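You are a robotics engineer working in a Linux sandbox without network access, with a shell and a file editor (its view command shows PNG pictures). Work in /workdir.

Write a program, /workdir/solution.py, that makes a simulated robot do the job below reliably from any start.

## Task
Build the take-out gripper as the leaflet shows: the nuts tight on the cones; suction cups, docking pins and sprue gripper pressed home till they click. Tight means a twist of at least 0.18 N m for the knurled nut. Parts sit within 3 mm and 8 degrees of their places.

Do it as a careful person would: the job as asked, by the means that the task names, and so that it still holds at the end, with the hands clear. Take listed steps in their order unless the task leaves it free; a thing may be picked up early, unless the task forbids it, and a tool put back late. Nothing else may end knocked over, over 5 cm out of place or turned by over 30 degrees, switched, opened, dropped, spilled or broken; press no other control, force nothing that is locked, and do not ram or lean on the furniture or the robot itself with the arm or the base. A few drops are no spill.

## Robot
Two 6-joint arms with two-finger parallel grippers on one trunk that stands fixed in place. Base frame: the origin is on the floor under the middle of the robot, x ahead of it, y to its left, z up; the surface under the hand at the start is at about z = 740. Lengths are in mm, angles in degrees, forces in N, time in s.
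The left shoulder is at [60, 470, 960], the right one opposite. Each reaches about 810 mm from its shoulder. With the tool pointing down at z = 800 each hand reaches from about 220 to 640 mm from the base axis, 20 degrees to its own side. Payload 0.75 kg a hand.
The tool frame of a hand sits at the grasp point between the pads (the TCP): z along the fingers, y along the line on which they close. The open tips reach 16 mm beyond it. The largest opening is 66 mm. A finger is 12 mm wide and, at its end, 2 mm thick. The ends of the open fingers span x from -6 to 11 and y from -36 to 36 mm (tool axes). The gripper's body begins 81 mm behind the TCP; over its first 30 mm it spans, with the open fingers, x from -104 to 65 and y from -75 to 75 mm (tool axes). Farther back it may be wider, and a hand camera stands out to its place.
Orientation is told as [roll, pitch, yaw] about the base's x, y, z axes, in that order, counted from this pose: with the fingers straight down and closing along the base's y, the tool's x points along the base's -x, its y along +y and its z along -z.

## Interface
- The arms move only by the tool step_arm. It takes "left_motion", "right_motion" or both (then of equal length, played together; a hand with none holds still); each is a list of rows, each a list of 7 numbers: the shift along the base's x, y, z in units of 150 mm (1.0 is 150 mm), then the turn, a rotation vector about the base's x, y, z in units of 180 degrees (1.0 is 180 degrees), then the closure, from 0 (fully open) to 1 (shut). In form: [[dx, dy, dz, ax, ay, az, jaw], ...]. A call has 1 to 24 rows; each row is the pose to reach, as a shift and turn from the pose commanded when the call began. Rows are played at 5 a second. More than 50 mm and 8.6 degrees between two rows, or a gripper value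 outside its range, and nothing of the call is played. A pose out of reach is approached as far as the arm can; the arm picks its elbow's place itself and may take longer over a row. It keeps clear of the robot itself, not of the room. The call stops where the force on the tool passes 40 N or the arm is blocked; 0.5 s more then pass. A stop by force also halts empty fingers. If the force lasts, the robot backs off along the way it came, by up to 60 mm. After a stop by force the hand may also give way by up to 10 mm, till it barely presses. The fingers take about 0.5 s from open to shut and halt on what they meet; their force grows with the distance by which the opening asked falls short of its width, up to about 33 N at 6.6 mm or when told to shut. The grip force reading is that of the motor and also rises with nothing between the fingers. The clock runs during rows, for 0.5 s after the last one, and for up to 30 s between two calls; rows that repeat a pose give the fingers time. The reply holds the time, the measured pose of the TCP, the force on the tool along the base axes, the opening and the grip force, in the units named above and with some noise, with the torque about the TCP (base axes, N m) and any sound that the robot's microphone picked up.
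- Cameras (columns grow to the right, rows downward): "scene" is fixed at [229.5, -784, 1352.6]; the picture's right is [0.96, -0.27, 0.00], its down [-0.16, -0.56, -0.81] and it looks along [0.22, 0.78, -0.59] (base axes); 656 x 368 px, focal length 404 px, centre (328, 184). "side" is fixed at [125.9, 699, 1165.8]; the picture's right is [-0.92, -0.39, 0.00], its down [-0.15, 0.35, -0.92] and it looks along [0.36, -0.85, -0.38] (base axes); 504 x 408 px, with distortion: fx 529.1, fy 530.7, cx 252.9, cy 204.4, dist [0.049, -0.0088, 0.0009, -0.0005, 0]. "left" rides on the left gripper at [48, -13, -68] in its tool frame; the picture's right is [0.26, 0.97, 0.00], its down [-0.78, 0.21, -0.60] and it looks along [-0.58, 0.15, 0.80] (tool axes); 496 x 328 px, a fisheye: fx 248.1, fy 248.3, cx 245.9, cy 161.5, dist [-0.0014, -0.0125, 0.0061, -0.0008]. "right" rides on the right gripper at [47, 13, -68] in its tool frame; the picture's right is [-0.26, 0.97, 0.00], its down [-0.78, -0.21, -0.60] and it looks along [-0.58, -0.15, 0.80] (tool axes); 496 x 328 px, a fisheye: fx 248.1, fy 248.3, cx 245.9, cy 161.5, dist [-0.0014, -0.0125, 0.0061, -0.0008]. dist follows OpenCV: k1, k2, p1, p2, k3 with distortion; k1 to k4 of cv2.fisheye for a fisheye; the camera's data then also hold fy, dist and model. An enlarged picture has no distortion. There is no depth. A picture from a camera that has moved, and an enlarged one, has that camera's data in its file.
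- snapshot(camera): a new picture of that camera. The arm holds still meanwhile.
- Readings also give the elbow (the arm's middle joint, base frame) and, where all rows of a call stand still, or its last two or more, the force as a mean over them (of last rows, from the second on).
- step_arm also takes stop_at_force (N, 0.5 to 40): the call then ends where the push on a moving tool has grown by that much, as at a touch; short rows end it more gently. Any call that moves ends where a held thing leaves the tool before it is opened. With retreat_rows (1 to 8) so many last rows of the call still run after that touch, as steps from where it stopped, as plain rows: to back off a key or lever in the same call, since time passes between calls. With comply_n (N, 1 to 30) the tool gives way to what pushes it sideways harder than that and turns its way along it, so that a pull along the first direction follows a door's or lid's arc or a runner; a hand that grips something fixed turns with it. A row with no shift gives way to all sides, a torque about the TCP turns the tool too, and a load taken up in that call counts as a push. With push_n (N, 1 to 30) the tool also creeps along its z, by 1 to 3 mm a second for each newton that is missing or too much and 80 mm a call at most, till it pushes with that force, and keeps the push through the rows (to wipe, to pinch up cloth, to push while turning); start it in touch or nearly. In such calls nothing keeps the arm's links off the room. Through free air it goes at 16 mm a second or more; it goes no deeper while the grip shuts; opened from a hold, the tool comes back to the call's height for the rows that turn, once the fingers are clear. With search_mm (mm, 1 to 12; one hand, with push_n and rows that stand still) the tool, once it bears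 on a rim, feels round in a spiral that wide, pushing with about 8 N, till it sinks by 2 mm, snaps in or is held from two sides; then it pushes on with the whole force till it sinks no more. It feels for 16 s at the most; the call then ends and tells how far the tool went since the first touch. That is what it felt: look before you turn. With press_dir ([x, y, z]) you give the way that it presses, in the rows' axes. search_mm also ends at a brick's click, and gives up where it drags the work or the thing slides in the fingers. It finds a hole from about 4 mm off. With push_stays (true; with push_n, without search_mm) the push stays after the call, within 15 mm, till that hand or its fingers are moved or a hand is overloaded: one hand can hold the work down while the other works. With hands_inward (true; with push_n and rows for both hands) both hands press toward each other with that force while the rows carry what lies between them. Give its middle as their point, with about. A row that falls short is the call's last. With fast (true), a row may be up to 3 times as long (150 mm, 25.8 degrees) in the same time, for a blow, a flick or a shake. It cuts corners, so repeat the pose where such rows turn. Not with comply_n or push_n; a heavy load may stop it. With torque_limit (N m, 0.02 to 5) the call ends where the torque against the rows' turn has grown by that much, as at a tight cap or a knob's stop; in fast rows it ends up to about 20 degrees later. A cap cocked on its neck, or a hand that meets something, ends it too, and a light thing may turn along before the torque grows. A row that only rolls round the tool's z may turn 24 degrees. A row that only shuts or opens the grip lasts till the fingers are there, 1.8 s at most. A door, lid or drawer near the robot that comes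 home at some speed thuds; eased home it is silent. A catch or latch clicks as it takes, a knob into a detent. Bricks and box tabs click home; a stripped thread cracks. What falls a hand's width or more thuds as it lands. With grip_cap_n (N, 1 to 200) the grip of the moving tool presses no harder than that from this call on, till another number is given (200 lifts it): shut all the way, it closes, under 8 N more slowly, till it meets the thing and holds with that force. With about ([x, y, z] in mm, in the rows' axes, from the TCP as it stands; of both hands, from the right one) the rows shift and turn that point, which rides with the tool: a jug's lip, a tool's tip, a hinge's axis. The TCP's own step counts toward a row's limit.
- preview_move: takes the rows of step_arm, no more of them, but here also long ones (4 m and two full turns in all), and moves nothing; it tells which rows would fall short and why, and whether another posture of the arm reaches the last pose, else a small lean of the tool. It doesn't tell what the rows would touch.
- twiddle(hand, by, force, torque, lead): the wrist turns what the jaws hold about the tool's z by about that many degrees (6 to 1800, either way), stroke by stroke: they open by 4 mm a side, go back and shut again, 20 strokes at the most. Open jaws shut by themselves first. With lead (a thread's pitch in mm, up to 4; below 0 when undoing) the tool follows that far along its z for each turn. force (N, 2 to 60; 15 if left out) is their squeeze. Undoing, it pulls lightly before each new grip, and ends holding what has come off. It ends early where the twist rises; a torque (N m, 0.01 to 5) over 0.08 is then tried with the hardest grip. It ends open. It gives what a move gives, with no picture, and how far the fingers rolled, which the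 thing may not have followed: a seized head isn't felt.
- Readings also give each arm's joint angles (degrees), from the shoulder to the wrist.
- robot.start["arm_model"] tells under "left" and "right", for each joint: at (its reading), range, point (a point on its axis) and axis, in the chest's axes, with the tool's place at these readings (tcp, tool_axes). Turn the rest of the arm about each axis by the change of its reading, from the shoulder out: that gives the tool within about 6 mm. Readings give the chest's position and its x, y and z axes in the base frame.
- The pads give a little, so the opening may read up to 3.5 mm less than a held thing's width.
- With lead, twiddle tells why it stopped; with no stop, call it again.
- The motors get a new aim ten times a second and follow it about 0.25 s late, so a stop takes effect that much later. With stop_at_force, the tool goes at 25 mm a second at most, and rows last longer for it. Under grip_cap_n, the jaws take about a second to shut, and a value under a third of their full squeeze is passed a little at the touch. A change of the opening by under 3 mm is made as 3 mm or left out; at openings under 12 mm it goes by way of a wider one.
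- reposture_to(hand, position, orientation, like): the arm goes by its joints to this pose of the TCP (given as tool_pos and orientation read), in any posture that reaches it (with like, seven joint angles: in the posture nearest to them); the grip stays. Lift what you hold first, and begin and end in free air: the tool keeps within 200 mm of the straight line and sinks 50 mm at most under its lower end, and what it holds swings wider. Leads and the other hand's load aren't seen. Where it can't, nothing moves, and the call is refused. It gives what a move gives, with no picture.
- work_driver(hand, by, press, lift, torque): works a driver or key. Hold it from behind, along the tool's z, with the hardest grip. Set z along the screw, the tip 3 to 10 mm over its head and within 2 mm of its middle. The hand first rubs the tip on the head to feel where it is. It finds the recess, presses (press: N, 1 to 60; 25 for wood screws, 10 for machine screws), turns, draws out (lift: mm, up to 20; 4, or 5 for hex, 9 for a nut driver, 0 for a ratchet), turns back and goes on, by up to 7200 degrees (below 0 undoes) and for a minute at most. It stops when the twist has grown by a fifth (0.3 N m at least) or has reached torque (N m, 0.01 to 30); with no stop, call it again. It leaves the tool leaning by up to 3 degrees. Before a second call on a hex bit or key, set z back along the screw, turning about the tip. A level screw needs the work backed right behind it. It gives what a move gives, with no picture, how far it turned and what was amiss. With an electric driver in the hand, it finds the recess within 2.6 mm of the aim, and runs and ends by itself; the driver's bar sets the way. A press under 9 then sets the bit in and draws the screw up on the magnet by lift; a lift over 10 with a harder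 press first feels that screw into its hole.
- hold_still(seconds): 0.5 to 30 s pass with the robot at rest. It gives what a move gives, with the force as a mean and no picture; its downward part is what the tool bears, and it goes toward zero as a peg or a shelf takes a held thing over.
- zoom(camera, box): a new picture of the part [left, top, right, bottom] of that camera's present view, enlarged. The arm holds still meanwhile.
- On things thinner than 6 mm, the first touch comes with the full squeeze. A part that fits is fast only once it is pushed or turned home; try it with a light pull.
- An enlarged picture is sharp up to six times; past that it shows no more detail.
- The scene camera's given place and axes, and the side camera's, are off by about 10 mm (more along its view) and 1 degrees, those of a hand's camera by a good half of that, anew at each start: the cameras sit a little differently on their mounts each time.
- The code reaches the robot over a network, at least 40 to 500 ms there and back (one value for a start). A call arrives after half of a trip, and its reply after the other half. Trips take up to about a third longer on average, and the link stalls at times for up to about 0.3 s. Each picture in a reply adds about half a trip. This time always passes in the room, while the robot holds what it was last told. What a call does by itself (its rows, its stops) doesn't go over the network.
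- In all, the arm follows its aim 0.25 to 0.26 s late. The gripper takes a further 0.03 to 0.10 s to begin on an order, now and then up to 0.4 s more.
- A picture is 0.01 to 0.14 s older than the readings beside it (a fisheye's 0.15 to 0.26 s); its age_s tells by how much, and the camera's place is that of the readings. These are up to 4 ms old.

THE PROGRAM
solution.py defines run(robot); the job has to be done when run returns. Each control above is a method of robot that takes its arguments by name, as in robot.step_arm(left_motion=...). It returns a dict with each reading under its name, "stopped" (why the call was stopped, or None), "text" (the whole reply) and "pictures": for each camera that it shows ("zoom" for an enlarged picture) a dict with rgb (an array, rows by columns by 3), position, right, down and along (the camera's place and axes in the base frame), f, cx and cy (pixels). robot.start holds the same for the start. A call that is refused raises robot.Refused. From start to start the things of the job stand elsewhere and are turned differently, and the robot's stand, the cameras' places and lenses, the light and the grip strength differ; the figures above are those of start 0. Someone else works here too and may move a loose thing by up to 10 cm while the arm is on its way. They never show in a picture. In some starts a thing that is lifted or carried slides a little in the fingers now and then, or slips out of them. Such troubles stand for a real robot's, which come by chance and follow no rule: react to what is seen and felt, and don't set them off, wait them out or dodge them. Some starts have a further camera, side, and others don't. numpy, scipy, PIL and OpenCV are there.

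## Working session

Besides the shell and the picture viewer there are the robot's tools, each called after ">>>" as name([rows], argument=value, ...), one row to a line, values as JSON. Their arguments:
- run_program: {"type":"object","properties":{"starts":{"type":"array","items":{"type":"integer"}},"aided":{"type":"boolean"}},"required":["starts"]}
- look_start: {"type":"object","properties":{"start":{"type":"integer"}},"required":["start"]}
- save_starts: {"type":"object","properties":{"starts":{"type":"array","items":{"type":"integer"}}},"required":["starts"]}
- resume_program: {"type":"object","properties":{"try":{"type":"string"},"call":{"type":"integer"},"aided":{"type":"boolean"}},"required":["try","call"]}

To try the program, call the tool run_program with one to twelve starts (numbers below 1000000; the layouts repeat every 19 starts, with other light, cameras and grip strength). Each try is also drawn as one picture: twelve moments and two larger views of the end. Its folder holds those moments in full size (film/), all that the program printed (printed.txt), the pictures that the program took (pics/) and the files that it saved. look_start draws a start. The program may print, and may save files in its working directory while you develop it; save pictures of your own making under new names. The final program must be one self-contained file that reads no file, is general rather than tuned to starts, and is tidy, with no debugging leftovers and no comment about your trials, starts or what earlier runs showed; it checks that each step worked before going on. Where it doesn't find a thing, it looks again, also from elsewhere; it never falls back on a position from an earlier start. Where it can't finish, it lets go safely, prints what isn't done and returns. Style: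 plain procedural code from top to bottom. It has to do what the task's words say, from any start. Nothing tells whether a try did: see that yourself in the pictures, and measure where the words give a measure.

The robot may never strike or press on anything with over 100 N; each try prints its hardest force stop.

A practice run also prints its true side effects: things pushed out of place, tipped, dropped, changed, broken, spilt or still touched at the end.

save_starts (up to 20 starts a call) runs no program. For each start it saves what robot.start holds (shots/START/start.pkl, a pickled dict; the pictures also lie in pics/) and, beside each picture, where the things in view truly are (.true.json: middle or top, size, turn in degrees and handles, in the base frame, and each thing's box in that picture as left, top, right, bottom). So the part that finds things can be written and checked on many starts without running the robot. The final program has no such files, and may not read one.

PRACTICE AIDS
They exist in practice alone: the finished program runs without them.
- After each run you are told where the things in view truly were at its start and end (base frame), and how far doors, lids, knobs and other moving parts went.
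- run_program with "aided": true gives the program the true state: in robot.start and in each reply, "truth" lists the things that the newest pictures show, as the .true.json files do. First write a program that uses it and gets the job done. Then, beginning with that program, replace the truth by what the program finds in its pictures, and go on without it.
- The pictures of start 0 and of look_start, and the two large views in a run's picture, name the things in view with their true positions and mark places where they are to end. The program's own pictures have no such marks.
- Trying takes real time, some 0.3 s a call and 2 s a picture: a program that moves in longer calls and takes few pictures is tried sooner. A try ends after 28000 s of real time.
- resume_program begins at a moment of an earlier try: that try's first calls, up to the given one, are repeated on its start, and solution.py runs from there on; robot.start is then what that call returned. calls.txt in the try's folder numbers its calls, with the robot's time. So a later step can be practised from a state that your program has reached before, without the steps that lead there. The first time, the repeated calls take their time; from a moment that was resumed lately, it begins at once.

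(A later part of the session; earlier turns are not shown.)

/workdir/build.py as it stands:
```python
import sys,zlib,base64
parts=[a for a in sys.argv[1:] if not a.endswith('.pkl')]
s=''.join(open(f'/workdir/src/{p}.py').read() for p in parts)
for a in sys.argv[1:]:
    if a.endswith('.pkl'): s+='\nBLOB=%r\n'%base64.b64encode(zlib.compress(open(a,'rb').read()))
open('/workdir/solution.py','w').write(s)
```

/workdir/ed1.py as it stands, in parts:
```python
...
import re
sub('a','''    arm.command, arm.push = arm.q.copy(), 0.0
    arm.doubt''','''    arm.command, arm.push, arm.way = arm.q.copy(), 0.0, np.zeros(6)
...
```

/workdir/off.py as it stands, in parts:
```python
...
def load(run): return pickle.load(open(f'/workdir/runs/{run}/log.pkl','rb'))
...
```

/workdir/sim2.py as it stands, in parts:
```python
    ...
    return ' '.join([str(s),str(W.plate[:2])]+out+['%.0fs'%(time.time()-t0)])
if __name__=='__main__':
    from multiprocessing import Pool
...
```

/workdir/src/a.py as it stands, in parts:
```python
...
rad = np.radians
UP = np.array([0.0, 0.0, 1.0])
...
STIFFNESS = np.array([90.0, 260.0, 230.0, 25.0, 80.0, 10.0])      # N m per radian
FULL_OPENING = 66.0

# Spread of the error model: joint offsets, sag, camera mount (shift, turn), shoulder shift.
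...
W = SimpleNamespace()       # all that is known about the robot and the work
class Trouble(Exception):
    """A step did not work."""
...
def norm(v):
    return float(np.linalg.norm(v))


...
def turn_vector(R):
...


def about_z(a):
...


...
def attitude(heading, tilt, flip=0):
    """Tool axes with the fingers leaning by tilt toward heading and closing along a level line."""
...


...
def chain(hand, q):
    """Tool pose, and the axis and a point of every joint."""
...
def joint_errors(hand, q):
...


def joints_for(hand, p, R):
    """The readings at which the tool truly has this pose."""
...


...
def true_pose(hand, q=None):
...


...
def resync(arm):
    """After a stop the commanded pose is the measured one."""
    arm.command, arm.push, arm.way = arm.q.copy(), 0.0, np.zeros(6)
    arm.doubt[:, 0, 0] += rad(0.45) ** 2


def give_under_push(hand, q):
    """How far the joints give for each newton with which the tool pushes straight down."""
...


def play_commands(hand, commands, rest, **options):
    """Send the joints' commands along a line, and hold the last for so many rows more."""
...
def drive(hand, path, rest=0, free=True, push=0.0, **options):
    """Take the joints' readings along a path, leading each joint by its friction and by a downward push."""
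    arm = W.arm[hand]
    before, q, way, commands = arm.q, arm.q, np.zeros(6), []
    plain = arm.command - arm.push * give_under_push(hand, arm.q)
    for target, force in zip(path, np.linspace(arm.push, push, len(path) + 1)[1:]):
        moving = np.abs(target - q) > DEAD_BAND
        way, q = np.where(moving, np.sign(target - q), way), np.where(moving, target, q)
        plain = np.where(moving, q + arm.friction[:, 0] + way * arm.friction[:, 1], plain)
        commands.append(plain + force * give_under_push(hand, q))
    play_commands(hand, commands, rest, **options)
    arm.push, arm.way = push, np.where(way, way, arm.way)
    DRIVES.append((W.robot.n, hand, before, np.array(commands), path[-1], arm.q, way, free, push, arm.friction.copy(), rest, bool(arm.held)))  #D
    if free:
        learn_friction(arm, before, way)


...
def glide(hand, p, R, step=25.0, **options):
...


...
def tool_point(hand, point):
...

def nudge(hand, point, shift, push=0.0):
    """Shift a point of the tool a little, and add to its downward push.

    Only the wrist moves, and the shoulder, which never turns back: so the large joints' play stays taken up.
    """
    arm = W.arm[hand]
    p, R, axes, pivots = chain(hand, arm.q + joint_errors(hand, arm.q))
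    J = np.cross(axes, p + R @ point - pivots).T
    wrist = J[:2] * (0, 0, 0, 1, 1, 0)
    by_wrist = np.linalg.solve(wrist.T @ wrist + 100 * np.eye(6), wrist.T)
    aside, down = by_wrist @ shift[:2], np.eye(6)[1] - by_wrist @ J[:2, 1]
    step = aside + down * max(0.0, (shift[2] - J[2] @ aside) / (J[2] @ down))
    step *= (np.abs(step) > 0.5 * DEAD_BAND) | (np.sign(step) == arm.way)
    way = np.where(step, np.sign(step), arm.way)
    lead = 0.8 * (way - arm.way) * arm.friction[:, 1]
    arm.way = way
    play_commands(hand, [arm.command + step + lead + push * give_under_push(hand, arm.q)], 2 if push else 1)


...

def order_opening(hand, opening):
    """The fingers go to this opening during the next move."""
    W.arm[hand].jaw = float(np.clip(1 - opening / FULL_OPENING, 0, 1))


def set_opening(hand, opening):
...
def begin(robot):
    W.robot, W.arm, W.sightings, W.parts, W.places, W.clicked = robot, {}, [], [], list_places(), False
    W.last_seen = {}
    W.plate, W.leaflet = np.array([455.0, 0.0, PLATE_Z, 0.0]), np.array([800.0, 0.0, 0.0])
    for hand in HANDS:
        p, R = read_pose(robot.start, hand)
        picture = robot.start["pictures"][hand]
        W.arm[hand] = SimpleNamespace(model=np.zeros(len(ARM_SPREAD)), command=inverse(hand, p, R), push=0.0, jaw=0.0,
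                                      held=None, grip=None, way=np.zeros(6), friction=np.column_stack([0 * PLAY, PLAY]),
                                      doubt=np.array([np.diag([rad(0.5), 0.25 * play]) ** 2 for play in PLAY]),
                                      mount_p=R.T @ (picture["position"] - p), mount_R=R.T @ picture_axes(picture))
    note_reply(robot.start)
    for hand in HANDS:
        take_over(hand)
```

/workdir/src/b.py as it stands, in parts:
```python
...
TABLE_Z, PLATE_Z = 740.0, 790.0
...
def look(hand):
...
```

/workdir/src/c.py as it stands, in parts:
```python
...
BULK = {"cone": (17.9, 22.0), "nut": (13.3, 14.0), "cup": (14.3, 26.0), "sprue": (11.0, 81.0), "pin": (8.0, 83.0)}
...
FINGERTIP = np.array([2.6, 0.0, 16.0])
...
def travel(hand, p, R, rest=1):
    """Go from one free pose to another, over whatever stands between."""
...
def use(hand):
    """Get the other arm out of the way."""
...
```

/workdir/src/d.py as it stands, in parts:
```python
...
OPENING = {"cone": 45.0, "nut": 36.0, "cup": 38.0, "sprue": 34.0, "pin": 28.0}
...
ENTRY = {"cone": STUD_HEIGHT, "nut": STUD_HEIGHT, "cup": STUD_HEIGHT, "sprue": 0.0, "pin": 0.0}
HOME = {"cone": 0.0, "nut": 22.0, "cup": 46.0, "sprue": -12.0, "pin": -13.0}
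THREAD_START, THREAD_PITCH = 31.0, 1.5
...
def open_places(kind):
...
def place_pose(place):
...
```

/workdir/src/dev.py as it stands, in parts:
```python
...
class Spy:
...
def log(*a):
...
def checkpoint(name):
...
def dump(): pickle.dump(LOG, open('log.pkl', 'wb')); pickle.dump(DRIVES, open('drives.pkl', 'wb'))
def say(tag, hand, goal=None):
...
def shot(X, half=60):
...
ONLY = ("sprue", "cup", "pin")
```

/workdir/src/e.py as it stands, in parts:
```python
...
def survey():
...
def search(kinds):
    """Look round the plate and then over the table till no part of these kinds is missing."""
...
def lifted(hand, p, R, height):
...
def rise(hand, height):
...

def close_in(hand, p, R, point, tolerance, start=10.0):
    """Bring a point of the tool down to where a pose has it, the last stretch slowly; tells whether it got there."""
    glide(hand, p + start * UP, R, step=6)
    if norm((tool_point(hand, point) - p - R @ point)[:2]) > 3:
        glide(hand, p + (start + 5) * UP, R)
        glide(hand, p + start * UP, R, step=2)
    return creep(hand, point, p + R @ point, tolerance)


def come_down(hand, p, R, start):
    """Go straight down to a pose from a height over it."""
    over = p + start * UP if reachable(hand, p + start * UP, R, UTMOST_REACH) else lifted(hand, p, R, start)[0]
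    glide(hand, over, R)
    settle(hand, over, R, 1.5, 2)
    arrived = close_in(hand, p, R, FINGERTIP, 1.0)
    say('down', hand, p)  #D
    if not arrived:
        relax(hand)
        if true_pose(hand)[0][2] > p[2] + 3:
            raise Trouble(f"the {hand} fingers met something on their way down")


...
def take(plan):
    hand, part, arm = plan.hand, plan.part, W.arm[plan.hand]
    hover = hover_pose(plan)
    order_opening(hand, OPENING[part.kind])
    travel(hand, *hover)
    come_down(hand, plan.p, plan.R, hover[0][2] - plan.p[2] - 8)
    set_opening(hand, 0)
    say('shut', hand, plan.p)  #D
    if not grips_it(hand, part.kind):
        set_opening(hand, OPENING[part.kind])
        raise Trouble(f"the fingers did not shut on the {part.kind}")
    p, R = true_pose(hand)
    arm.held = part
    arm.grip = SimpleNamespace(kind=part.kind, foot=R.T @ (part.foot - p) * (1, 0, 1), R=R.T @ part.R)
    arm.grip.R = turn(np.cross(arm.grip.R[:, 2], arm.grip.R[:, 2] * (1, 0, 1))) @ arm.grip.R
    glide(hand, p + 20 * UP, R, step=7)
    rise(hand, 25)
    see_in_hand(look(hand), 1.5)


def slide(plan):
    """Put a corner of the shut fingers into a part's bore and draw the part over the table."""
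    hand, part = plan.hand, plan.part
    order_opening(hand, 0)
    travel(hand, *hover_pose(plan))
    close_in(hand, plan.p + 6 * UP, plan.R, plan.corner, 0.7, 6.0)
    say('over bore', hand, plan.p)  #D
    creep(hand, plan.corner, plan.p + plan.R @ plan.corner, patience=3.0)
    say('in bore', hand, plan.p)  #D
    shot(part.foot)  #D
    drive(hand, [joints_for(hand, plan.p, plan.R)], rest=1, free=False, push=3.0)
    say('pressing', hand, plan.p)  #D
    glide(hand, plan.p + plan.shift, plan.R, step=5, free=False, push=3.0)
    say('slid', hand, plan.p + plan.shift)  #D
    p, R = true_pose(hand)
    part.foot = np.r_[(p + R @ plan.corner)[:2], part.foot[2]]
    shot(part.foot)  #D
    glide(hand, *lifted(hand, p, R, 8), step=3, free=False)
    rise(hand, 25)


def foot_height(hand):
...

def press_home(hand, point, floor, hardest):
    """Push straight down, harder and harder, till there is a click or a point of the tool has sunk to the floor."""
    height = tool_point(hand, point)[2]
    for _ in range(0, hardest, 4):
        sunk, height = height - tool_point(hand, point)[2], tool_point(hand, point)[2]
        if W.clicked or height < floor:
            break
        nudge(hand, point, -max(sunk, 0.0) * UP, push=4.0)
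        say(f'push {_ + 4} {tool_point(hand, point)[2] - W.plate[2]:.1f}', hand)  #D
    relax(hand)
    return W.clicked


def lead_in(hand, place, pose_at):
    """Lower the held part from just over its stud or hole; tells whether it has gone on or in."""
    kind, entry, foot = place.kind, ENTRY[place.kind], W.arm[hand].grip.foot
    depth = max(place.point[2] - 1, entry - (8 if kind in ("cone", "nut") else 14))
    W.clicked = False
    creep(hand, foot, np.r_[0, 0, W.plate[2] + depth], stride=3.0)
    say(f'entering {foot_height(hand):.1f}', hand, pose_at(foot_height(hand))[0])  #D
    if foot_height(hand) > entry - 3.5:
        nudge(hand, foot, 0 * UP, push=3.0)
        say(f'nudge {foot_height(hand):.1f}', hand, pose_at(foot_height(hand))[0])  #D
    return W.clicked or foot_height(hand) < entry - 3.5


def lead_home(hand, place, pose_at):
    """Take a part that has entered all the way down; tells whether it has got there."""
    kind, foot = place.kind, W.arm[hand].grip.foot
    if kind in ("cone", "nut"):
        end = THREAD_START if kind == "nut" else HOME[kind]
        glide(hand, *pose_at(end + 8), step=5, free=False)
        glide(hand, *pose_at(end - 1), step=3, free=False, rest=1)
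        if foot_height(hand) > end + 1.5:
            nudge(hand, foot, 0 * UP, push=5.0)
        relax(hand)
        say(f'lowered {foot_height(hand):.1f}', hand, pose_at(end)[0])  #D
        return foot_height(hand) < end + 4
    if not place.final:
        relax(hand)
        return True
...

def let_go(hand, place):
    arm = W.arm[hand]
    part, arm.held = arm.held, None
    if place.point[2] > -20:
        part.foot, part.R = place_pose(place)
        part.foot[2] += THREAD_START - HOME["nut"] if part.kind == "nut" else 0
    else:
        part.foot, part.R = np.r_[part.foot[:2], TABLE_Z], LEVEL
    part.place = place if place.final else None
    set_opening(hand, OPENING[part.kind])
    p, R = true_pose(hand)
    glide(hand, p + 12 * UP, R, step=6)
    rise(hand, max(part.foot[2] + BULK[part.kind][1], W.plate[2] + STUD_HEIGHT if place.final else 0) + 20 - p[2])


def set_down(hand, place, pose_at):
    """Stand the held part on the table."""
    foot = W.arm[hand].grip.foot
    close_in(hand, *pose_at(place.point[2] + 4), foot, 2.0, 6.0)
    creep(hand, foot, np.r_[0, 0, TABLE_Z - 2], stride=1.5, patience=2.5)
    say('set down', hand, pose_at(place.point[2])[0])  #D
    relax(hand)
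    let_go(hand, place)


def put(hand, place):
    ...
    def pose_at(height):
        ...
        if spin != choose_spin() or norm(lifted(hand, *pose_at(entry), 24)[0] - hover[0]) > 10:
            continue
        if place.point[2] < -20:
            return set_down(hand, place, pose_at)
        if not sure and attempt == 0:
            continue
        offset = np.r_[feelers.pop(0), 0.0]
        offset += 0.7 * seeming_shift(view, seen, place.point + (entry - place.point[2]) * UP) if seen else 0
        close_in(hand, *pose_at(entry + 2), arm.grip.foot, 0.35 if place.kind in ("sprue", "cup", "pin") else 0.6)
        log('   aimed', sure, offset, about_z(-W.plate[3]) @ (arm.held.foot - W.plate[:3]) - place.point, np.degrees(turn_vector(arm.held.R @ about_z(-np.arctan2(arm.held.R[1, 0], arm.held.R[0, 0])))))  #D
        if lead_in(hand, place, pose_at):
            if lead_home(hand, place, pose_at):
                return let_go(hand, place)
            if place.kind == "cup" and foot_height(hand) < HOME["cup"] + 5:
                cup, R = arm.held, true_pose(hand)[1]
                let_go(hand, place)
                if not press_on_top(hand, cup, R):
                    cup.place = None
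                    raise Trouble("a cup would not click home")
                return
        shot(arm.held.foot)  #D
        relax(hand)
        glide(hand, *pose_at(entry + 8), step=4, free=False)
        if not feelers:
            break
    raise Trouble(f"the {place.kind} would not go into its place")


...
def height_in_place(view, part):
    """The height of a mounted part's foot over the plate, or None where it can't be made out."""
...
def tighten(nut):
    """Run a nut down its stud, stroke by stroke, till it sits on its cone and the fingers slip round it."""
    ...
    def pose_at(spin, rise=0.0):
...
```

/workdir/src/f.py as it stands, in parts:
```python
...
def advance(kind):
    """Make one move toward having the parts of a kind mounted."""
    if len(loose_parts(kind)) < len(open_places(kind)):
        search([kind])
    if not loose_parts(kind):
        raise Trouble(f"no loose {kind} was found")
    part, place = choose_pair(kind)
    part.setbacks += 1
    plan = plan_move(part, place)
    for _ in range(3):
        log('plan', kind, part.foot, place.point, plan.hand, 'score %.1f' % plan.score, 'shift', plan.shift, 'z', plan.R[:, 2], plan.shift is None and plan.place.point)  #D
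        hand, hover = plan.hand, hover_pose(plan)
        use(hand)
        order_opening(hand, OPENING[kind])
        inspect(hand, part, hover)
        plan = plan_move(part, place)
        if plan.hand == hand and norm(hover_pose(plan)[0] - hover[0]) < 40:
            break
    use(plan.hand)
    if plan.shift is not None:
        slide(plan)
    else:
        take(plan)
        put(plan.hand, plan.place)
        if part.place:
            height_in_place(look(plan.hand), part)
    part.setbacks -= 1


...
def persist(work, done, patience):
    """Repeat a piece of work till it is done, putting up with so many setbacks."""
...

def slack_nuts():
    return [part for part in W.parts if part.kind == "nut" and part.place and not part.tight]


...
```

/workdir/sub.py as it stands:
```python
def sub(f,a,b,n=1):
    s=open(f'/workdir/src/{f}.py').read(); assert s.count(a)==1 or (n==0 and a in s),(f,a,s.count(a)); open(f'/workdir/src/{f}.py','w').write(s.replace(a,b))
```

```bash
cd /workdir && python3 summ.py 015 'snap' | cut -c1-220; cat > ins.py <<'EOF'
import re,glob,sys
for d in sorted(glob.glob(f'runs/{sys.argv[1]}*'),key=lambda d:int(d.split('start')[1])):
    out=''
    for l in open(d+'/log.txt'):
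        m=re.search(r' plan (\w+)',l)
        if m: kind=m.group(1); on=len(sys.argv)<3 or kind in sys.argv[2]
        if 'kind' not in dir() or not on: continue
        if 'shut err' in l: out+=' | '+kind
        m=re.search(r'entering (\S+) err \[(.*?)\]',l)
        if m:
            e=[float(x) for x in m.group(2).split()]; out+=' e%.0f(%.1f)'%(float(m.group(1)),(e[0]**2+e[1]**2)**.5)
        m=re.search(r'nudge (\S+) err',l)
        if m: out+=' n%.0f'%float(m.group(1))
        m=re.search(r'push (\d+) (\S+) err',l)
        if m: out+=' %.0f'%float(m.group(2))
        if 'snap' in l: out+='*'
        if 'set down' in l: out+=' SET'
        if 'INHAND' in l: out+=' IH'
    print(d[5:],out)
EOF
python3 ins.py 015; grep -h creep runs/015_start39/log.txt | sed -n 20,45p | cut -c1-110
```

```text
015_start39 sur:104 spr:156 cup:385 pin:486 | plans 7 aimed 7 search 4 slides 0 set 0 noplate 0
015_start41 sur:75 spr:143 cup:368 pin:481 | plans 8 aimed 7 search 3 slides 0 set 0 noplate 0
      132 190 TROUBLE a cup was not where it had been seen
015_start42 sur:72 spr:133 cup:336 pin:417 | plans 7 aimed 9 search 0 slides 0 set 0 noplate 0
015_start44 sur:82 spr:161 cup:424 pin:650 | plans 7 aimed 10 search 0 slides 0 set 0 noplate 0
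015_start46 sur:86 spr:178 cup:459 pin:591 | plans 7 aimed 10 search 0 slides 0 set 0 noplate 0
015_start47 sur:82 spr:165 cup:480 pin:599 | plans 7 aimed 8 search 0 slides 0 set 0 noplate 0
015_start39  | sprue e-12(2.5) -13 -13* -14 | cup* e46(2.1) | cup e53(0.6) n52 47* 45 | cup e46(2.8)* 45 | cup e46(2.0) 46* 46 | pin* e-13(4.2) | pin e-4(1.4) -7* -12
015_start41  | sprue e-11(2.0) -11* -13 | cup e55(1.6) n48 48 47* 46 | cup e47(1.7) 47 47* 46 | cup e54(1.5) n47 47 46* 46 | cup e47(1.4) 47* 46 | pin e-4(1.6) -6 -8* -12 | pin e-4(1.8) -8 -9 -9 -10* -15
015_start42  | sprue e-11(1.2) -11* -12 | cup e52(1.8) 46* 45 | cup e46(0.8) 46 46* 45 | cup e54(1.6) n54 e47(1.8) 47* 46 | cup e55(4.3) n55 e47(0.9) 46 46* 45 | pin e-9(3.1) -10* -13 | pin e-1(2.8) n-7 -8 -10* -13
015_start44  | sprue e-12(1.4) -12* -13 | cup e50(2.4) 46* 45 | cup e46(1.6)* 46 | cup e48(1.3) 47* 46 | cup e47(1.4) 46* 46 | pin e-10(4.3) -10 -13 -17 e-9(4.4) -10 -13 -17 e-10(3.6) -11 -13 -18 IH* e-13(3.3) | pin e-2(1.1) n-5 -8 -10* -14
015_start46  | sprue e-11(3.5)* -13 | cup e54(2.0) n47 47 46* 46 | cup e46(1.9)* 46 | cup e47(2.1)* 46 | cup e55(3.3) n55 e57(3.3) n57 e57(2.8) n57 e48(1.0)* 47 | pin e-10(4.3) -10 -11* -17 | pin e-3(2.5) n-4 -8 -9* -13
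015_start47  | sprue e-11(0.5)* -12 | cup e47(0.5) 47* 46 | cup e55(2.2) n49 48 47 46 46 74 74* 74 | cup e54(1.4) n54 e52(1.7) 48 46 45 44 73* 73 | cup e47(1.7) 46 45 44 44 75 75 75 75* 74 | pin IH e-8(6.7) -8 -8 -8 -10* -23 | pin e-8(3.7) -9 -10 -10 -10* -19
 104    180       creep [-0.2  2.1 -1.5] 1.5 [-3.  -6.9 -2.   1.  -2.7 -1.3]
 105    181       creep [ 0.7 -1.4 -0.1] 0.1 [-2.5 -6.9 -2.3 -0.6 -5.5  0.3]
 113    191       creep [-0.6  0.3 -9. ] 4.7 [ 2.9 -3.2 -1.3 -1.3 -1.6  1.7]
 114    192       creep [ 0.2 -0.7 -4.3] 3.1 [ 2.9 -1.9 -1.5 -2.9 -1.5  1.9]
 115    193       creep [-0.4 -0.1 -1.2] 1.9 [ 3.  -2.3 -2.4 -2.  -0.8  1.9]
 116    194       creep [ 0.5 -0.1  0.7] 0.3 [ 2.9 -2.6 -2.1  1.7 -3.   1.8]
 117    195       creep [ 0.7 -0.3  1. ] 0.1 [ 2.8 -2.3 -2.3  2.9 -4.6  1.7]
 118    196       creep [ 0.7 -0.4  1.1] 0.6 [ 2.3 -3.2 -2.3 -1.7 -4.7 -0.2]
 119    197       creep [-0.9 -1.2  1.7] -0.1 [ 1.7 -3.6 -2.  -1.1 -1.8  0.3]
 120    198       creep [-0.7  1.   1.5] 0.9 [ 0.4 -3.8 -1.8  2.7 -3.5 -3.1]
 121    199       creep [ 0.8 -1.7  2.4] -0.5 [ 0.2 -3.2 -1.6  2.  -7.5 -3.3]
 122    200       creep [-366.5 -179.6  -11.3] 2.1 [ 0.2 -2.3 -1.8  1.9 -4.1 -3.3]
 123    200       creep [-367.5 -178.8   -9.2] 1.7 [-0.3 -0.3 -2.2  1.6 -3.6 -2.7]
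 124    202       creep [-368.  -178.9   -7.5] 3.8 [-0.7 -0.3 -4.8  2.3  0.9 -4.6]
 125    202       creep [-368.  -179.1   -3.7] 1.9 [-0.2  0.9 -3.7  0.4 -2.4 -2.6]
 126    203       creep [-367.8 -179.3   -1.8] 0.2 [-0.2  2.5 -2.3  0.4 -5.3 -2.6]
 127    204       creep [-368.  -179.1   -1.6] 0.1 [-0.1  4.6 -2.2  0.4 -6.5 -2.4]
 128    205       creep [-368.  -179.    -1.5] 0.1 [-0.1  6.8 -2.8  0.3 -6.2 -2.4]
 129    206       creep [-368.1 -178.9   -1.4] 0.6 [-0.7  8.  -2.8  0.6 -7.6 -3.2]
 130    207       creep [-368.2 -179.3   -0.8] 0.1 [-0.7  9.  -2.8  0.6 -8.1 -3.2]
 144    227       creep [-1.2 -0.6 -8.5] 5.0 [ 2.3 -6.6 -1.8  3.1  1.4 -1.1]
 145    228       creep [ 0.2  0.2 -3.5] 4.4 [ 2.5 -7.3 -1.6  3.7 -1.5 -0.4]
 146    229       creep [0.7 1.  0.9] 0.1 [ 2.3 -7.4 -1.8  3.8  0.8 -0.3]
 156    240       creep [ 0.7  2.5 -5.2] 2.0 [ 1.1 -4.  -8.   2.8 -3.  -5.1]
 157    241       creep [ 0.6  0.4 -3.1] 1.9 [ 0.9 -2.3 -9.3 -2.2 -1.8 -3. ]
 158    242       creep [ 0.5 -0.6 -1.2] 4.3 [ 0.9 -6.2 -6.5 -3.1 -5.6 -1.8]
```

```bash
cd /workdir && grep -n "plan pin" runs/015_start44/log.txt | cut -c1-170; awk '$1>=315 && $1<=362' runs/015_start44/log.txt | grep -v " plate \|shot" | sed 's/  */ /g' | cut -c1-135
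```

```text
220: 283    424 plan pin [ 221.1 -190.9  745. ] [   0. -100.  -13.] right score -0.3 shift None z [-0.  0. -1.] [   0. -100.  -13.]
337: 411    591 plan pin [ 221.1 -251.6  745. ] [  0. 100. -13.] right score -0.3 shift None z [-0.  0. -1.] [  0. 100. -13.]
 315 472 creep [-357.8 210.2 -6.3] 1.3 [ 0.5 1.4 -1.5 0.9 -4.7 -1.6]
 316 473 creep [-358. 210. -5.] 0.6 [ 0.5 4.6 -1.2 0.9 -5. -1.6]
 317 474 creep [-358.8 209.2 -4.4] 0.3 [ 0.5 8.7 -1.6 2.2 -5.5 -1.4]
 317 474 entering -9.9 err [3.4 2.6 0.6] F [-3.5 -4. 17.6] Tz 0.02 gap 15.0
 318 476 push 4 -10.4 err None F [-4.1 -4.7 20.6] Tz 0.03 gap 15.0
 319 477 push 8 -12.8 err None F [-2. -2.4 20.1] Tz 0.03 gap 15.0
 320 478 push 12 -17.1 err None F [ 1.5 -1. 20.3] Tz 0.0 gap 15.0
 326 485 inhand pin [ 4.8 -0. 54.7] (([ 3.3, -0.1, -7.5]), ([-0.1, 3.1, 0. ]), (0.88), (113))
 328 488 creep [ 0.5 -0.2 -11.2] 4.5 [-3.3 -3.1 -3. -2.4 1.2 1.2]
 329 490 creep [-0.2 -0.8 -6.7] 4.5 [-3. -3.1 -4.2 -0.2 3. 2.1]
 330 491 creep [-0.5 0.8 -2.2] 1.9 [-3.2 -2.7 -4.1 1.7 0.1 1.6]
 331 492 creep [ 0.8 0.7 -0.3] 1.5 [-2.7 -4.4 -4.2 0.4 -0.5 2. ]
 332 493 creep [0.7 0.4 1.2] 0.1 [-2.6 -4.4 -4.4 -1.9 -2.1 1. ]
 333 494 creep [0.7 0.5 1.3] 0.1 [-3. -4.7 -4.4 -0.9 2.1 0.8]
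 334 496 creep [-1.4 -1.1 1.5] 0.4 [-2.6 -5.1 -4.7 -1.1 0.3 1.2]
 335 497 creep [1.1 1.4 1.9] 0.4 [-2.5 -5.8 -4.3 1.5 -4.7 1.3]
 336 498 creep [0.9 1.3 2.3] 0.1 [-2.1 -6.3 -4. 1.4 -2. 0.5]
 337 499 creep [-1.1 -0.7 2.5] 0.2 [-1.9 -6. -4.9 2.1 4. 0.7]
 338 500 creep [-1.2 -0.6 2.7] 0.3 [-2.1 -6.2 -5.2 1.9 3.6 -0.7]
 339 502 creep [0.5 0.1 2.9] 0.1 [-2.1 -6.3 -5.3 -0.5 1.3 0.4]
 340 503 creep [0.5 0.1 3. ] 0.0 [-1.7 -6.4 -5.1 -2.5 0.2 1.7]
 341 504 creep [ 0.5 -0. 3.1] -0.2 [-1.6 -6.6 -4.4 -2.3 0.7 2. ]
 342 505 creep [-0.7 -0.4 2.9] 0.1 [-1.5 -6.4 -4.8 -0.1 2.1 2.1]
 343 506 creep [0.1 0.4 2.9] 0.1 [-1.6 -6.7 -4.5 0.7 -0.9 1. ]
 344 508 creep [0.3 0.5 3. ] 0.0 [-1.7 -6.8 -4.4 1.3 -2.3 -0.2]
 345 509 creep [0.3 0.4 3. ] 0.0 [-1.8 -6.9 -4.2 1.5 -3.6 -0.3]
 346 510 creep [0.3 0.3 3. ] 0.0 [-1.8 -7. -3.9 1.5 -4.8 -0.4]
 346 510 aimed True [-0. 0.1 -0.6] [-0.3 -0.1 11.4] [-0.2 0.3 -0. ]
 347 511 creep [-355.8 211.1 -12.4] 1.8 [-1. -5.3 -3.9 1.5 -5.1 -0.6]
 348 512 creep [-356.4 211.3 -10.6] 1.3 [-0.9 -2.6 -4.3 1.5 -5.1 -0.4]
 349 514 creep [-356.8 211. -9.3] 2.5 [-0.7 -2. -4.2 1.5 -2.6 -0.2]
 350 515 creep [-357.9 210.2 -6.7] 0.9 [-0.5 1.1 -4.3 1.5 -2.3 0.1]
 351 516 creep [-358.7 209.7 -5.8] 0.8 [-0.8 3.3 -2.6 1.6 -4. -1.3]
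 352 517 creep [-359.6 208.7 -5. ] 0.2 [-0.7 6.9 -1.8 1.6 -7.2 -1.2]
 352 517 entering -9.2 err [3.8 2.2 0.6] F [-4.6 -4.9 17.6] Tz -0.01 gap 15.0
 353 518 push 4 -10.3 err None F [-4.8 -6. 18.8] Tz 0.03 gap 15.0
 354 520 push 8 -12.8 err None F [-3.6 -3.1 19.8] Tz 0.01 gap 15.0
 355 521 push 12 -16.7 err None F [-0.3 -2.3 20.9] Tz 0.01 gap 15.0
 361 528 inhand pin [ 8.1 -0.1 47.2] (([ 3. , -0.4, -6.4]), ([ 0.5, 2.6, -0. ]), (0.8), (108))
```

```bash
cd /workdir && cat > src/x4.py <<'EOF'

def run(robot):
    robot = Spy(robot); begin(robot)
    hand = 'right'; arm = W.arm[hand]
    drive(hand, [joints_for(hand, np.array([400., -250, 900]), attitude(0.6, 0.1))], rest=2)
    out = []
    for j in (4, 3):
        for rest in (1, 4):
            for d in [0.12] * 10 + [-0.12] * 14 + [0.3] * 5 + [-0.3] * 5:
                c = arm.command.copy(); c[j] += rad(d); q0 = arm.q.copy()
                play_commands(hand, [c], rest)
                out.append((j, rest, d, np.degrees(arm.q - q0), np.degrees(arm.command - arm.q), W.reply[hand + '_joint angles']))
    pickle.dump(out, open('out.pkl', 'wb'))
EOF
python3 build.py a b b2 c d e dev x4
```

```text
(no output)
```

>>> run_program(starts=[44,39])

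```text
start 44: the program ran to its end; ended at 209 s after 139 calls; force stops 0; side effects: none; picture: runs/016_start44/film.png
truly, at the start (base frame, mm): stand-off cone middle [360.0, 166.0, 751.0], turned 100.0 degrees; stand-off cone middle [457.0, -206.0, 751.0], turned 0.0 degrees; stand-off cone middle [206.0, 59.0, 751.0], turned 174.0 degrees; stand-off cone middle [457.0, -67.0, 751.0], turned 150.0 degrees; knurled nut middle [294.0, 247.0, 747.0], turned -146.0 degrees; suction cup middle [454.0, -425.0, 753.0], turned -175.0 degrees; knurled nut middle [471.0, 167.0, 747.0], turned -77.0 degrees; suction cup middle [312.0, -384.0, 753.0], turned 54.0 degrees; knurled nut middle [222.0, -35.0, 747.0], turned 8.0 degrees; suction cup middle [304.0, 26.0, 753.0], turned -1.0 degrees; knurled nut middle [222.0, 183.0, 747.0], turned -5.0 degrees; suction cup middle [273.0, -228.0, 753.0], turned 1.0 degrees; docking pin middle [220.0, -190.0, 786.0], turned -90.0 degrees; docking pin middle [220.0, -250.0, 786.0], turned -90.0 degrees; sprue gripper middle [371.0, -272.0, 780.0], turned -79.0 degrees; leaflet middle [641.0, -153.0, 873.0], turned -95.0 degrees
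truly, at the end (base frame, mm): stand-off cone middle [360.0, 166.0, 751.0], turned 100.0 degrees; stand-off cone middle [457.0, -206.0, 751.0], turned 0.0 degrees; stand-off cone middle [206.0, 59.0, 751.0], turned 174.0 degrees; stand-off cone middle [457.0, -67.0, 751.0], turned 150.0 degrees; knurled nut middle [294.0, 247.0, 747.0], turned -146.0 degrees; suction cup middle [454.0, -425.0, 753.0], turned -175.0 degrees; knurled nut middle [471.0, 167.0, 747.0], turned -77.0 degrees; suction cup middle [312.0, -384.0, 753.0], turned 54.0 degrees; knurled nut middle [222.0, -35.0, 747.0], turned 8.0 degrees; suction cup middle [304.0, 26.0, 753.0], turned -1.0 degrees; knurled nut middle [222.0, 183.0, 747.0], turned -5.0 degrees; suction cup middle [273.0, -228.0, 753.0], turned 1.0 degrees; docking pin middle [220.0, -190.0, 786.0], turned -90.0 degrees; docking pin middle [220.0, -250.0, 786.0], turned -90.0 degrees; sprue gripper middle [371.0, -272.0, 780.0], turned -79.0 degrees; leaflet middle [641.0, -153.0, 873.0], turned -95.0 degrees

start 39: the program ran to its end; ended at 176 s after 139 calls; force stops 0; side effects: none; picture: runs/016_start39/film.png
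truly, at the start (base frame, mm): stand-off cone middle [251.0, 343.0, 751.0], turned 173.0 degrees; stand-off cone middle [388.0, 299.0, 751.0], turned 169.0 degrees; stand-off cone middle [315.0, 227.0, 751.0], turned 123.0 degrees; stand-off cone middle [456.0, 275.0, 751.0], turned 7.0 degrees; knurled nut middle [382.0, 448.0, 747.0], turned -163.0 degrees; suction cup middle [367.0, -71.0, 753.0], turned -23.0 degrees; knurled nut middle [505.0, 141.0, 747.0], turned -120.0 degrees; suction cup middle [510.0, -14.0, 753.0], turned 2.0 degrees; knurled nut middle [306.0, 343.0, 747.0], turned 57.0 degrees; suction cup middle [442.0, -4.0, 753.0], turned 154.0 degrees; knurled nut middle [464.0, 379.0, 747.0], turned -118.0 degrees; suction cup middle [219.0, -33.0, 753.0], turned 49.0 degrees; docking pin middle [270.0, 60.0, 786.0], turned -90.0 degrees; docking pin middle [270.0, 0.0, 786.0], turned -90.0 degrees; sprue gripper middle [339.0, -165.0, 780.0], turned 59.0 degrees; leaflet middle [690.0, 75.0, 873.0], turned -95.0 degrees
truly, at the end (base frame, mm): stand-off cone middle [251.0, 343.0, 751.0], turned 173.0 degrees; stand-off cone middle [388.0, 299.0, 751.0], turned 169.0 degrees; stand-off cone middle [315.0, 227.0, 751.0], turned 123.0 degrees; stand-off cone middle [456.0, 275.0, 751.0], turned 7.0 degrees; knurled nut middle [382.0, 448.0, 747.0], turned -163.0 degrees; suction cup middle [367.0, -71.0, 753.0], turned -23.0 degrees; knurled nut middle [505.0, 141.0, 747.0], turned -120.0 degrees; suction cup middle [510.0, -14.0, 753.0], turned 2.0 degrees; knurled nut middle [306.0, 343.0, 747.0], turned 57.0 degrees; suction cup middle [442.0, -4.0, 753.0], turned 154.0 degrees; knurled nut middle [464.0, 379.0, 747.0], turned -118.0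 degrees; suction cup middle [219.0, -33.0, 753.0], turned 49.0 degrees; docking pin middle [270.0, 60.0, 786.0], turned -90.0 degrees; docking pin middle [270.0, 0.0, 786.0], turned -90.0 degrees; sprue gripper middle [339.0, -165.0, 780.0], turned 59.0 degrees; leaflet middle [690.0, 75.0, 873.0], turned -95.0 degrees
```

```bash
cd /workdir && cat > x.py <<'EOF'
import pickle,numpy as np
for s in (44,39):
    o=pickle.load(open(f'runs/016_start{s}/out.pkl','rb'))
    for j in (4,3):
        for rest in (1,4):
            r=[x for x in o if x[0]==j and x[1]==rest]
            print(s,j,rest,'mv ',' '.join('%d'%round(100*x[3][j]) for x in r))
            print('       lag',' '.join('%d'%round(100*x[4][j]) for x in r))
EOF
python3 x.py
```

```text
44 4 1 mv  8 18 -1 -1 -1 13 7 1 23 1 31 4 -11 2 -45 2 13 -54 1 0 -11 -48 -1 2 0 10 36 47 -1 0 19 -40 -27 2
       lag 4 -3 11 24 37 36 41 52 41 52 9 -7 -9 -23 10 -5 -30 12 -1 -13 -13 22 11 -3 27 47 41 24 55 26 -23 -14 -16 -49
44 4 4 mv  -10 4 2 -6 0 -1 32 2 34 2 2 2 0 -49 0 1 2 -39 -1 2 3 -31 -10 3 2 -2 41 -3 40 23 2 -86 0 -37
       lag -26 -19 -9 10 22 35 15 25 4 14 0 -14 -27 11 -1 -14 -28 -2 -13 -27 -42 -23 -25 -40 -13 20 9 42 32 -21 -53 3 -27 -20
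44 3 1 mv  -1 60 0 8 0 -1 22 25 0 35 0 1 -34 0 -1 -35 0 0 1 -72 -9 1 0 0 0 0 34 71 0 0 -35 0 -44 -13
       lag 44 -3 9 13 25 38 28 15 28 5 -8 -20 1 -11 -22 2 -11 -22 -35 25 21 8 -4 -16 13 43 39 -2 28 -2 3 -27 -13 -29
44 3 4 mv  0 -1 0 0 -1 33 0 38 0 20 0 1 0 -35 0 0 -73 2 0 -10 0 1 -34 0 0 -1 33 69 0 0 0 -68 0 -36
       lag -18 -4 8 20 33 12 24 -2 10 2 -10 -23 -35 -12 -24 -36 25 10 -1 -4 -16 -29 -8 -20 10 40 37 -2 28 -2 -32 6 -24 -19
39 4 1 mv  -1 0 11 50 2 1 -3 0 57 2 1 4 -4 -11 4 3 -63 -33 0 1 -13 2 -49 0 -3 19 26 17 63 2 2 -47 -23 -58
       lag 15 27 28 -10 0 11 25 38 -7 3 -10 -26 -33 -35 -51 -66 -15 6 -6 -19 -19 -33 4 -8 25 37 41 54 21 -11 -43 -26 -33 -5
39 4 4 mv  1 19 0 1 10 7 7 38 2 -1 0 2 2 14 -7 -39 1 5 -17 -20 2 -7 -2 -20 -12 -17 85 1 -2 10 -19 2 -22 -60
       lag 6 -1 11 22 24 28 34 7 18 30 18 4 -10 -35 -40 -13 -26 -43 -38 -30 -45 -50 -60 -52 -9 37 -18 11 44 4 -7 -39 -47 -16
39 3 1 mv  0 45 13 0 0 -1 58 0 0 0 0 0 0 0 -59 0 0 0 0 -35 -2 -9 -36 0 0 57 0 60 0 0 -46 0 -59 0
       lag 31 -2 -3 9 21 34 -11 1 13 25 13 1 -11 -23 23 11 -1 -13 -25 -2 -12 -15 9 -3 27 -1 29 -1 29 -1 15 -15 14 -16
39 3 4 mv  0 0 0 0 60 0 0 10 0 -2 0 0 0 0 -33 -1 0 0 -35 0 0 -45 0 0 0 -1 46 74 0 0 -59 1 -46 0
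       lag -4 8 20 32 -16 -4 8 10 22 36 24 12 0 -12 8 -3 -15 -26 -3 -15 -27 6 -6 -18 12 43 28 -17 13 -17 13 -18 -2 -32
```

```bash
cd /workdir && cat > ed2.py <<'EOF'
from sub import sub
def edit(f):
    global s,F
    F=f; s=open(f'src/{f}.py').read()
def between(a,b,new):
    global s
    i=s.index(a); j=s.index(b,i) if b else len(s); s=s[:i]+new+s[j:]
def rep(a,b):
    global s
    assert s.count(a)==1,(a,s.count(a)); s=s.replace(a,b)
def save(): open(f'src/{F}.py','w').write(s)
if __name__=='__main__':
  edit('a')
  rep('arm.command, arm.push, arm.way = arm.q.copy(), 0.0, np.zeros(6)','arm.command, arm.push = arm.q.copy(), 0.0')
  rep('arm.push, arm.way = push, np.where(way, way, arm.way)','arm.push = push')
  rep('grip=None, way=np.zeros(6), ','grip=None, ')
  between('def nudge(','def order_opening','''def levers(hand, point):
    """How a point of the tool moves with each joint."""
    q = W.arm[hand].q
    p, R, axes, pivots = chain(hand, q + joint_errors(hand, q))
    return np.cross(axes, p + R @ point - pivots).T


def fine_step(hand, point, shift):
    """Turns of shoulder and wrist that shift a point of the tool; friction holds the other joints still."""
    J = levers(hand, point) * (0, 1, 0, 1, 1, 0)
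    return np.linalg.solve(J.T @ J + 100 * np.eye(6), J.T @ shift)


def aim(hand, point, goal, tolerance):
    """Set the wrist so that the shoulder alone will lower a point of the tool onto a goal.

    The wrist sticks and jumps in small moves, so each correction is made with the same run-up.
    """
    arm = W.arm[hand]
    for attempt in range(6):
        J, step = levers(hand, point), fine_step(hand, point, goal - tool_point(hand, point)) * WRIST
        log('      aim %.1f' % norm(J[:2] @ step), goal - tool_point(hand, point))  #D
        if norm(J[:2] @ step) < tolerance * (1 + attempt / 5):
            return
        if attempt == 0:
            run_up = rad(1.0) * WRIST * np.where(J[2] < 0, -1, 1)
        command = step + (arm.command if attempt else np.where(WRIST, arm.q + arm.friction[:, 0], arm.command))
        play_commands(hand, [command + run_up] * 2 + [command], 1)


def nudge(hand, point, shift, push=0.0):
    """Shift a point of the tool a little, and add to its downward push; the shoulder never turns back."""
    arm, step = W.arm[hand], fine_step(hand, point, shift)
    step[1] = max(step[1], 0.0)
    play_commands(hand, [arm.command + step + push * give_under_push(hand, arm.q)], 2 if push else 1)


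def creep(hand, point, goal, stride=4.0, force=5.0):
    """Lower a point of the tool to a goal step by step; False if something holds it up with about this force."""
    behind = 0.0
    for _ in range(25):
        miss = goal - tool_point(hand, point)
        if miss[2] > -0.7:
            break
        drop = min(-miss[2] + 0.3, stride)
        nudge(hand, point, np.r_[0.7 * miss[:2], -drop])
        sunk = goal[2] - miss[2] - tool_point(hand, point)[2]
        log('      creep', miss, '%.1f' % sunk, np.degrees(W.arm[hand].command - W.arm[hand].q) * 10)  #D
        behind = 0.0 if sunk > 0.6 * drop else behind + drop - sunk
        if behind * 1000 * STIFFNESS[1] / levers(hand, point)[2, 1] ** 2 > force:
            return False
    return True


def relax(hand):
    """Command the joints to where they are, so that the tool presses on nothing."""
    arm = W.arm[hand]
    arm.push = 0.0
    play_commands(hand, [arm.q + arm.friction[:, 0]], 1)


''')
  rep('FULL_OPENING = 66.0\n','WRIST = np.array([0, 0, 0, 1, 1, 0])      # the joints that swing the tool\nFULL_OPENING = 66.0\n')
  save()
  edit('e')
  between('def close_in(','def come_down','''def close_in(hand, p, R, point, start=8.0):
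    """Bring a point of the tool down to where a pose has it, the last stretch slowly; tells whether it got there."""
    glide(hand, p + start * UP, R, step=6)
    if norm((tool_point(hand, point) - p - R @ point)[:2]) > 3:
        glide(hand, p + (start + 5) * UP, R)
        glide(hand, p + start * UP, R, step=2)
    return creep(hand, point, p + R @ point)


''')
  rep('close_in(hand, p, R, FINGERTIP, 1.0)','close_in(hand, p, R, FINGERTIP, 12.0)')
  rep('''    close_in(hand, plan.p + 6 * UP, plan.R, plan.corner, 0.7, 6.0)
''','''    bore = plan.p + plan.R @ plan.corner
    close_in(hand, plan.p + 8 * UP, plan.R, plan.corner, 6.0)
    aim(hand, plan.corner, bore + 2 * UP, 0.7)
''')
  rep('creep(hand, plan.corner, plan.p + plan.R @ plan.corner, patience=3.0)','''nudge(hand, plan.corner, bore + 2 * UP - tool_point(hand, plan.corner))
    creep(hand, plan.corner, bore, force=2.5)''')
  between('def press_home(','def let_go(','''def press_home(hand, point, floor, hardest):
    """Push straight down, harder and harder, till there is a click or a point of the tool has sunk to a floor point."""
    before = tool_point(hand, point)
    for _ in range(0, hardest, 4):
        here = tool_point(hand, point)
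        if W.clicked or here[2] < floor[2]:
            break
        nudge(hand, point, np.r_[0.5 * (floor - here)[:2], min(here[2] - before[2], 0.0)], push=4.0)
        before = here
        say(f'push {_ + 4} {tool_point(hand, point)[2] - W.plate[2]:.1f} {(floor - tool_point(hand, point))[:2]}', hand)  #D
    relax(hand)


def lead_in(hand, place, mouth):
    """Lower the held part onto its stud or into its hole; tells whether it has entered."""
    kind, foot = place.kind, W.arm[hand].grip.foot
    depth = min(ENTRY[kind] - place.point[2] + 1, 8 if kind in ("cone", "nut") else 14)
    W.clicked = False
    aim(hand, foot, mouth - 0.5 * UP, 0.6 if kind in ("cone", "nut") else 0.3)
    nudge(hand, foot, mouth - UP - tool_point(hand, foot))
    log('   aimed', tool_point(hand, foot) - mouth, np.degrees(turn_vector(W.arm[hand].held.R @ about_z(-np.arctan2(W.arm[hand].held.R[1, 0], W.arm[hand].held.R[0, 0])))))  #D
    creep(hand, foot, mouth - depth * UP, stride=3.0)
    log(f'   entering {foot_height(hand):.1f} err', tool_point(hand, foot) - mouth, W.reply[hand + '_contact_force'])  #D
    if foot_height(hand) > ENTRY[kind] - 3.5:
        nudge(hand, foot, 0 * UP, push=3.0)
        log(f'   nudge {foot_height(hand):.1f} err', tool_point(hand, foot) - mouth, W.reply[hand + '_contact_force'])  #D
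    return W.clicked or foot_height(hand) < ENTRY[kind] - 3.5


def lead_home(hand, place, pose_at):
    """Take a part that has entered all the way down; tells whether it can be let go there."""
    kind, foot = place.kind, W.arm[hand].grip.foot
    if kind in ("cone", "nut"):
        end = THREAD_START if kind == "nut" else HOME[kind]
        glide(hand, *pose_at(end + 8), step=5, free=False)
        glide(hand, *pose_at(end - 1), step=3, free=False, rest=1)
        if foot_height(hand) > end + 1.5:
            nudge(hand, foot, 0 * UP, push=5.0)
        relax(hand)
        say(f'lowered {foot_height(hand):.1f}', hand, pose_at(end)[0])  #D
        return foot_height(hand) < end + 4
    p, R = pose_at(HOME[kind] - 3)
    press_home(hand, foot, p + R @ foot, 20 * place.final)
    return W.clicked or not place.final or (kind != "sprue" and foot_height(hand) < HOME[kind] + 5)


def press_on_top(part):
    """Push a part that sits in its place home with the shut fingertips."""
    hand, R = part.left_by
    top = place_pose(part.place)[0] + BULK[part.kind][1] * UP
    edge = FINGERTIP - (5.5 * np.clip(R[2, 0] / 0.2, -1, 1), 0, 0)
    p, W.clicked = top - R @ edge, False
    use(hand)
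    order_opening(hand, 0)
    travel(hand, *lifted(hand, p, R, 30))
    close_in(hand, p + 12 * UP, R, edge, 5.0)
    aim(hand, edge, top + 3 * UP, 0.7)
    creep(hand, edge, top - 10 * UP)
    press_home(hand, edge, top - 12 * UP, 24)
    rise(hand, 30)
    part.setbacks += 1
    height = None if W.clicked else height_in_place(look(hand), part)
    part.tight = W.clicked or (part.setbacks > 2 and height is not None and height < HOME[part.kind] + 1)
    if not part.tight:
        raise Trouble(f"a {part.kind} would not click home")


''')
  rep('''    part.place = place if place.final else None
    set_opening(hand, OPENING[part.kind])
    p, R = true_pose(hand)
''','''    set_opening(hand, OPENING[part.kind])
    p, R = true_pose(hand)
    if place.final:
        part.place, part.left_by, part.setbacks = place, (hand, R), 0
        part.tight = part.kind == "cone" or (part.kind != "nut" and W.clicked)
''')
  rep('''    close_in(hand, *pose_at(place.point[2] + 4), foot, 2.0, 6.0)
    creep(hand, foot, np.r_[0, 0, TABLE_Z - 2], stride=1.5, patience=2.5)
''','''    close_in(hand, *pose_at(place.point[2] + 3), foot)
    creep(hand, foot, np.r_[tool_point(hand, foot)[:2], TABLE_Z - 2], stride=1.5, force=2.5)
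''')
  between('''        close_in(hand, *pose_at(entry + 2)''','''        shot(arm.held''','''        close_in(hand, *pose_at(entry + 5), arm.grip.foot, 7.0)
        p, R = pose_at(entry)
        if lead_in(hand, place, p + R @ arm.grip.foot) and lead_home(hand, place, pose_at):
            return let_go(hand, place)
''')
  save()
  edit('f')
  between('def slack_nuts','def run(','''def slack_parts(kind):
    return [part for part in W.parts if part.kind == kind and part.place and not part.tight]


def work_on(kind):
    if not slack_parts(kind):
        advance(kind)
    elif kind == "nut":
        tighten(slack_parts(kind)[0])
    else:
        press_on_top(slack_parts(kind)[0])


def assemble():
    if 'BLOB' not in globals():  #D
        survey()  #D
    checkpoint('survey')  #D
    for kind in ("cone", "nut", "sprue", "cup", "pin"):
        if ONLY and kind not in ONLY: continue  #D
        persist(lambda: work_on(kind), lambda: not open_places(kind) and not slack_parts(kind), 10)
        checkpoint(kind)  #D


''')
  rep('''        if part.place:
            height_in_place(look(plan.hand), part)
    part.setbacks -= 1
''','''        if part.place:
            height_in_place(look(plan.hand), part)
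    part.setbacks = max(part.setbacks - 1, 0)
''')
  save()
EOF
python3 ed2.py && python3 build.py a b b2 c d e dev f && python3 -c "import solution" && sed -n '/^def put/,/^def seeming/p' src/e.py
```

```text
def put(hand, place):
    """Carry the held part to a place and leave it there."""
    arm = W.arm[hand]
    entry = ENTRY[place.kind] if place.point[2] > -20 else place.point[2] + 12
    spin, offset, feelers = None, np.zeros(3), list(FEELERS)

    def pose_at(height):
        foot, R = place_pose(place)
        return tool_pose(arm.grip, foot + offset + (height - place.point[2]) * UP, R @ SPINS[spin])

    def choose_spin():
        scores = rate_putting(hand, arm.grip, place, BARELY)
        if place.kind == "sprue":
            scores[np.arange(len(SPINS)) % (len(SPINS) // 2) > 0] = NEVER
        if scores.max() == NEVER:
            raise Trouble(f"the {place.kind} can't be brought to its place as it is held")
        return spin if spin is not None and scores[spin] > scores.max() - 3 else scores.argmax()

    for attempt in range(len(FEELERS) + 3):
        spin = choose_spin()
        hover = lifted(hand, *pose_at(entry), 24)
        view = look_from(hand, hover)
        if not grips_it(hand, place.kind):
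            raise Trouble(f"the {place.kind} has left the fingers")
        seen = sight_plate(view) if place.point[2] > -20 else None
        sure = see_in_hand(view, 1.0 if attempt == 0 else 2.0)
        if spin != choose_spin() or norm(lifted(hand, *pose_at(entry), 24)[0] - hover[0]) > 10:
            continue
        if place.point[2] < -20:
            return set_down(hand, place, pose_at)
        if not sure and attempt == 0:
            continue
        offset = np.r_[feelers.pop(0), 0.0]
        offset += 0.7 * seeming_shift(view, seen, place.point + (entry - place.point[2]) * UP) if seen else 0
        close_in(hand, *pose_at(entry + 5), arm.grip.foot, 7.0)
        p, R = pose_at(entry)
        if lead_in(hand, place, p + R @ arm.grip.foot) and lead_home(hand, place, pose_at):
            return let_go(hand, place)
        shot(arm.held.foot)  #D
        relax(hand)
        glide(hand, *pose_at(entry + 8), step=4, free=False)
        if not feelers:
            break
    raise Trouble(f"the {place.kind} would not go into its place")


def seeming_shift(view, seen, point):
```

```bash
cd /workdir && cat sim3.py sim4.py | cut -c1-240
```

```text
exec(open('/workdir/sim0.py').read().split("if __name__")[0])
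SP=np.array([about_z(a) for a in rad(np.arange(0,360,5))])
def best(part,opening,heights,rolls=(0,)):
    out=[]
    for hand in HANDS:
      for h in heights:
        for tilt in rad(np.arange(-60,61,4)):
          for roll in rolls:
            g=make_grip(part.kind,tilt,h)
            p,axes=tool_pose(g,part.foot,SP)
            if roll:
                c=part.foot+h*UP; T=np.array([turn(rad(roll)*unit(np.cross(a[:,1],UP))) for a in axes]); p=c+np.einsum('nij,nj->ni',T,p-c); axes=T@axes
            able=reachable(hand,p+25*UP,axes,UTMOST_REACH)&reachable(hand,p,axes,UTMOST_REACH)
            if able.any():
                r=clearance(placed(hand_points(opening),p[able],axes[able]),[part],FINGER_ENDS); out.append((round(r.max(),1),hand[0],h,round(np.degrees(tilt)),roll))
    return max(out)
for s,rel in ((2,(95,-93)),(5,(110,-28)),(16,(99,-33)),(15,(70,-133)),(6,(-82,-118)),(3,(113,-81))):
    setup2(s); part=min(W.parts,key=lambda p:norm((p.foot-W.plate[:3])[:2]-rel)); o=[s]
    for stage in (0,1):
        o+=[best(part,38,(15,22)),best(part,34,(22,)),best(part,35,(22,),(-10,10)),'||']
        for kind in ('cone','nut','sprue'):
            for a,b in zip(loose_parts(kind),open_places(kind)): a.place=b; a.foot,a.R=place_pose(b)
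    print(str(o).replace('np.float64','').replace("'",""))
exec(open('/workdir/sim0.py').read().split("if __name__")[0])
setup2(16); part=min(W.parts,key=lambda p:norm((p.foot-W.plate[:3])[:2]-(99,-33)))
for kind in ('cone','nut','sprue'):
    for a,b in zip(loose_parts(kind),open_places(kind)): a.place=b; a.foot,a.R=place_pose(b)
R=np.array([attitude(h,l)@about_z(s) for h in rad(np.arange(0,360,6)) for l in rad(np.arange(30,66,3)) for s in rad(np.arange(0,360,8))])
print(part.foot,W.plate)
for opening,h,back in ((33,23,3),(33,25,2),(0,22,0)):
  p=part.foot+h*UP-R@(FINGERTIP-back*UP); res={}
  for hand in HANDS:
    able=np.flatnonzero(reachable(hand,p,R,603))
    for some in np.array_split(able,len(able)//300+1):
        r=clearance(placed(hand_points(opening),p[some],R[some]),[part],FINGER_ENDS)
        for k,x in zip(some,r):
            roll=int(abs(np.degrees(np.arcsin(R[k,2,1])))//8*8)
            res[roll]=max(res.get(roll,(-99,)),(round(x,1),hand[0],round(np.degrees(np.arccos(-R[k,2,2]))),round(float(stretch(hand,p[k],R[k])))))
  print(opening,h,str(sorted(res.items())).replace('np.float64',''))
```

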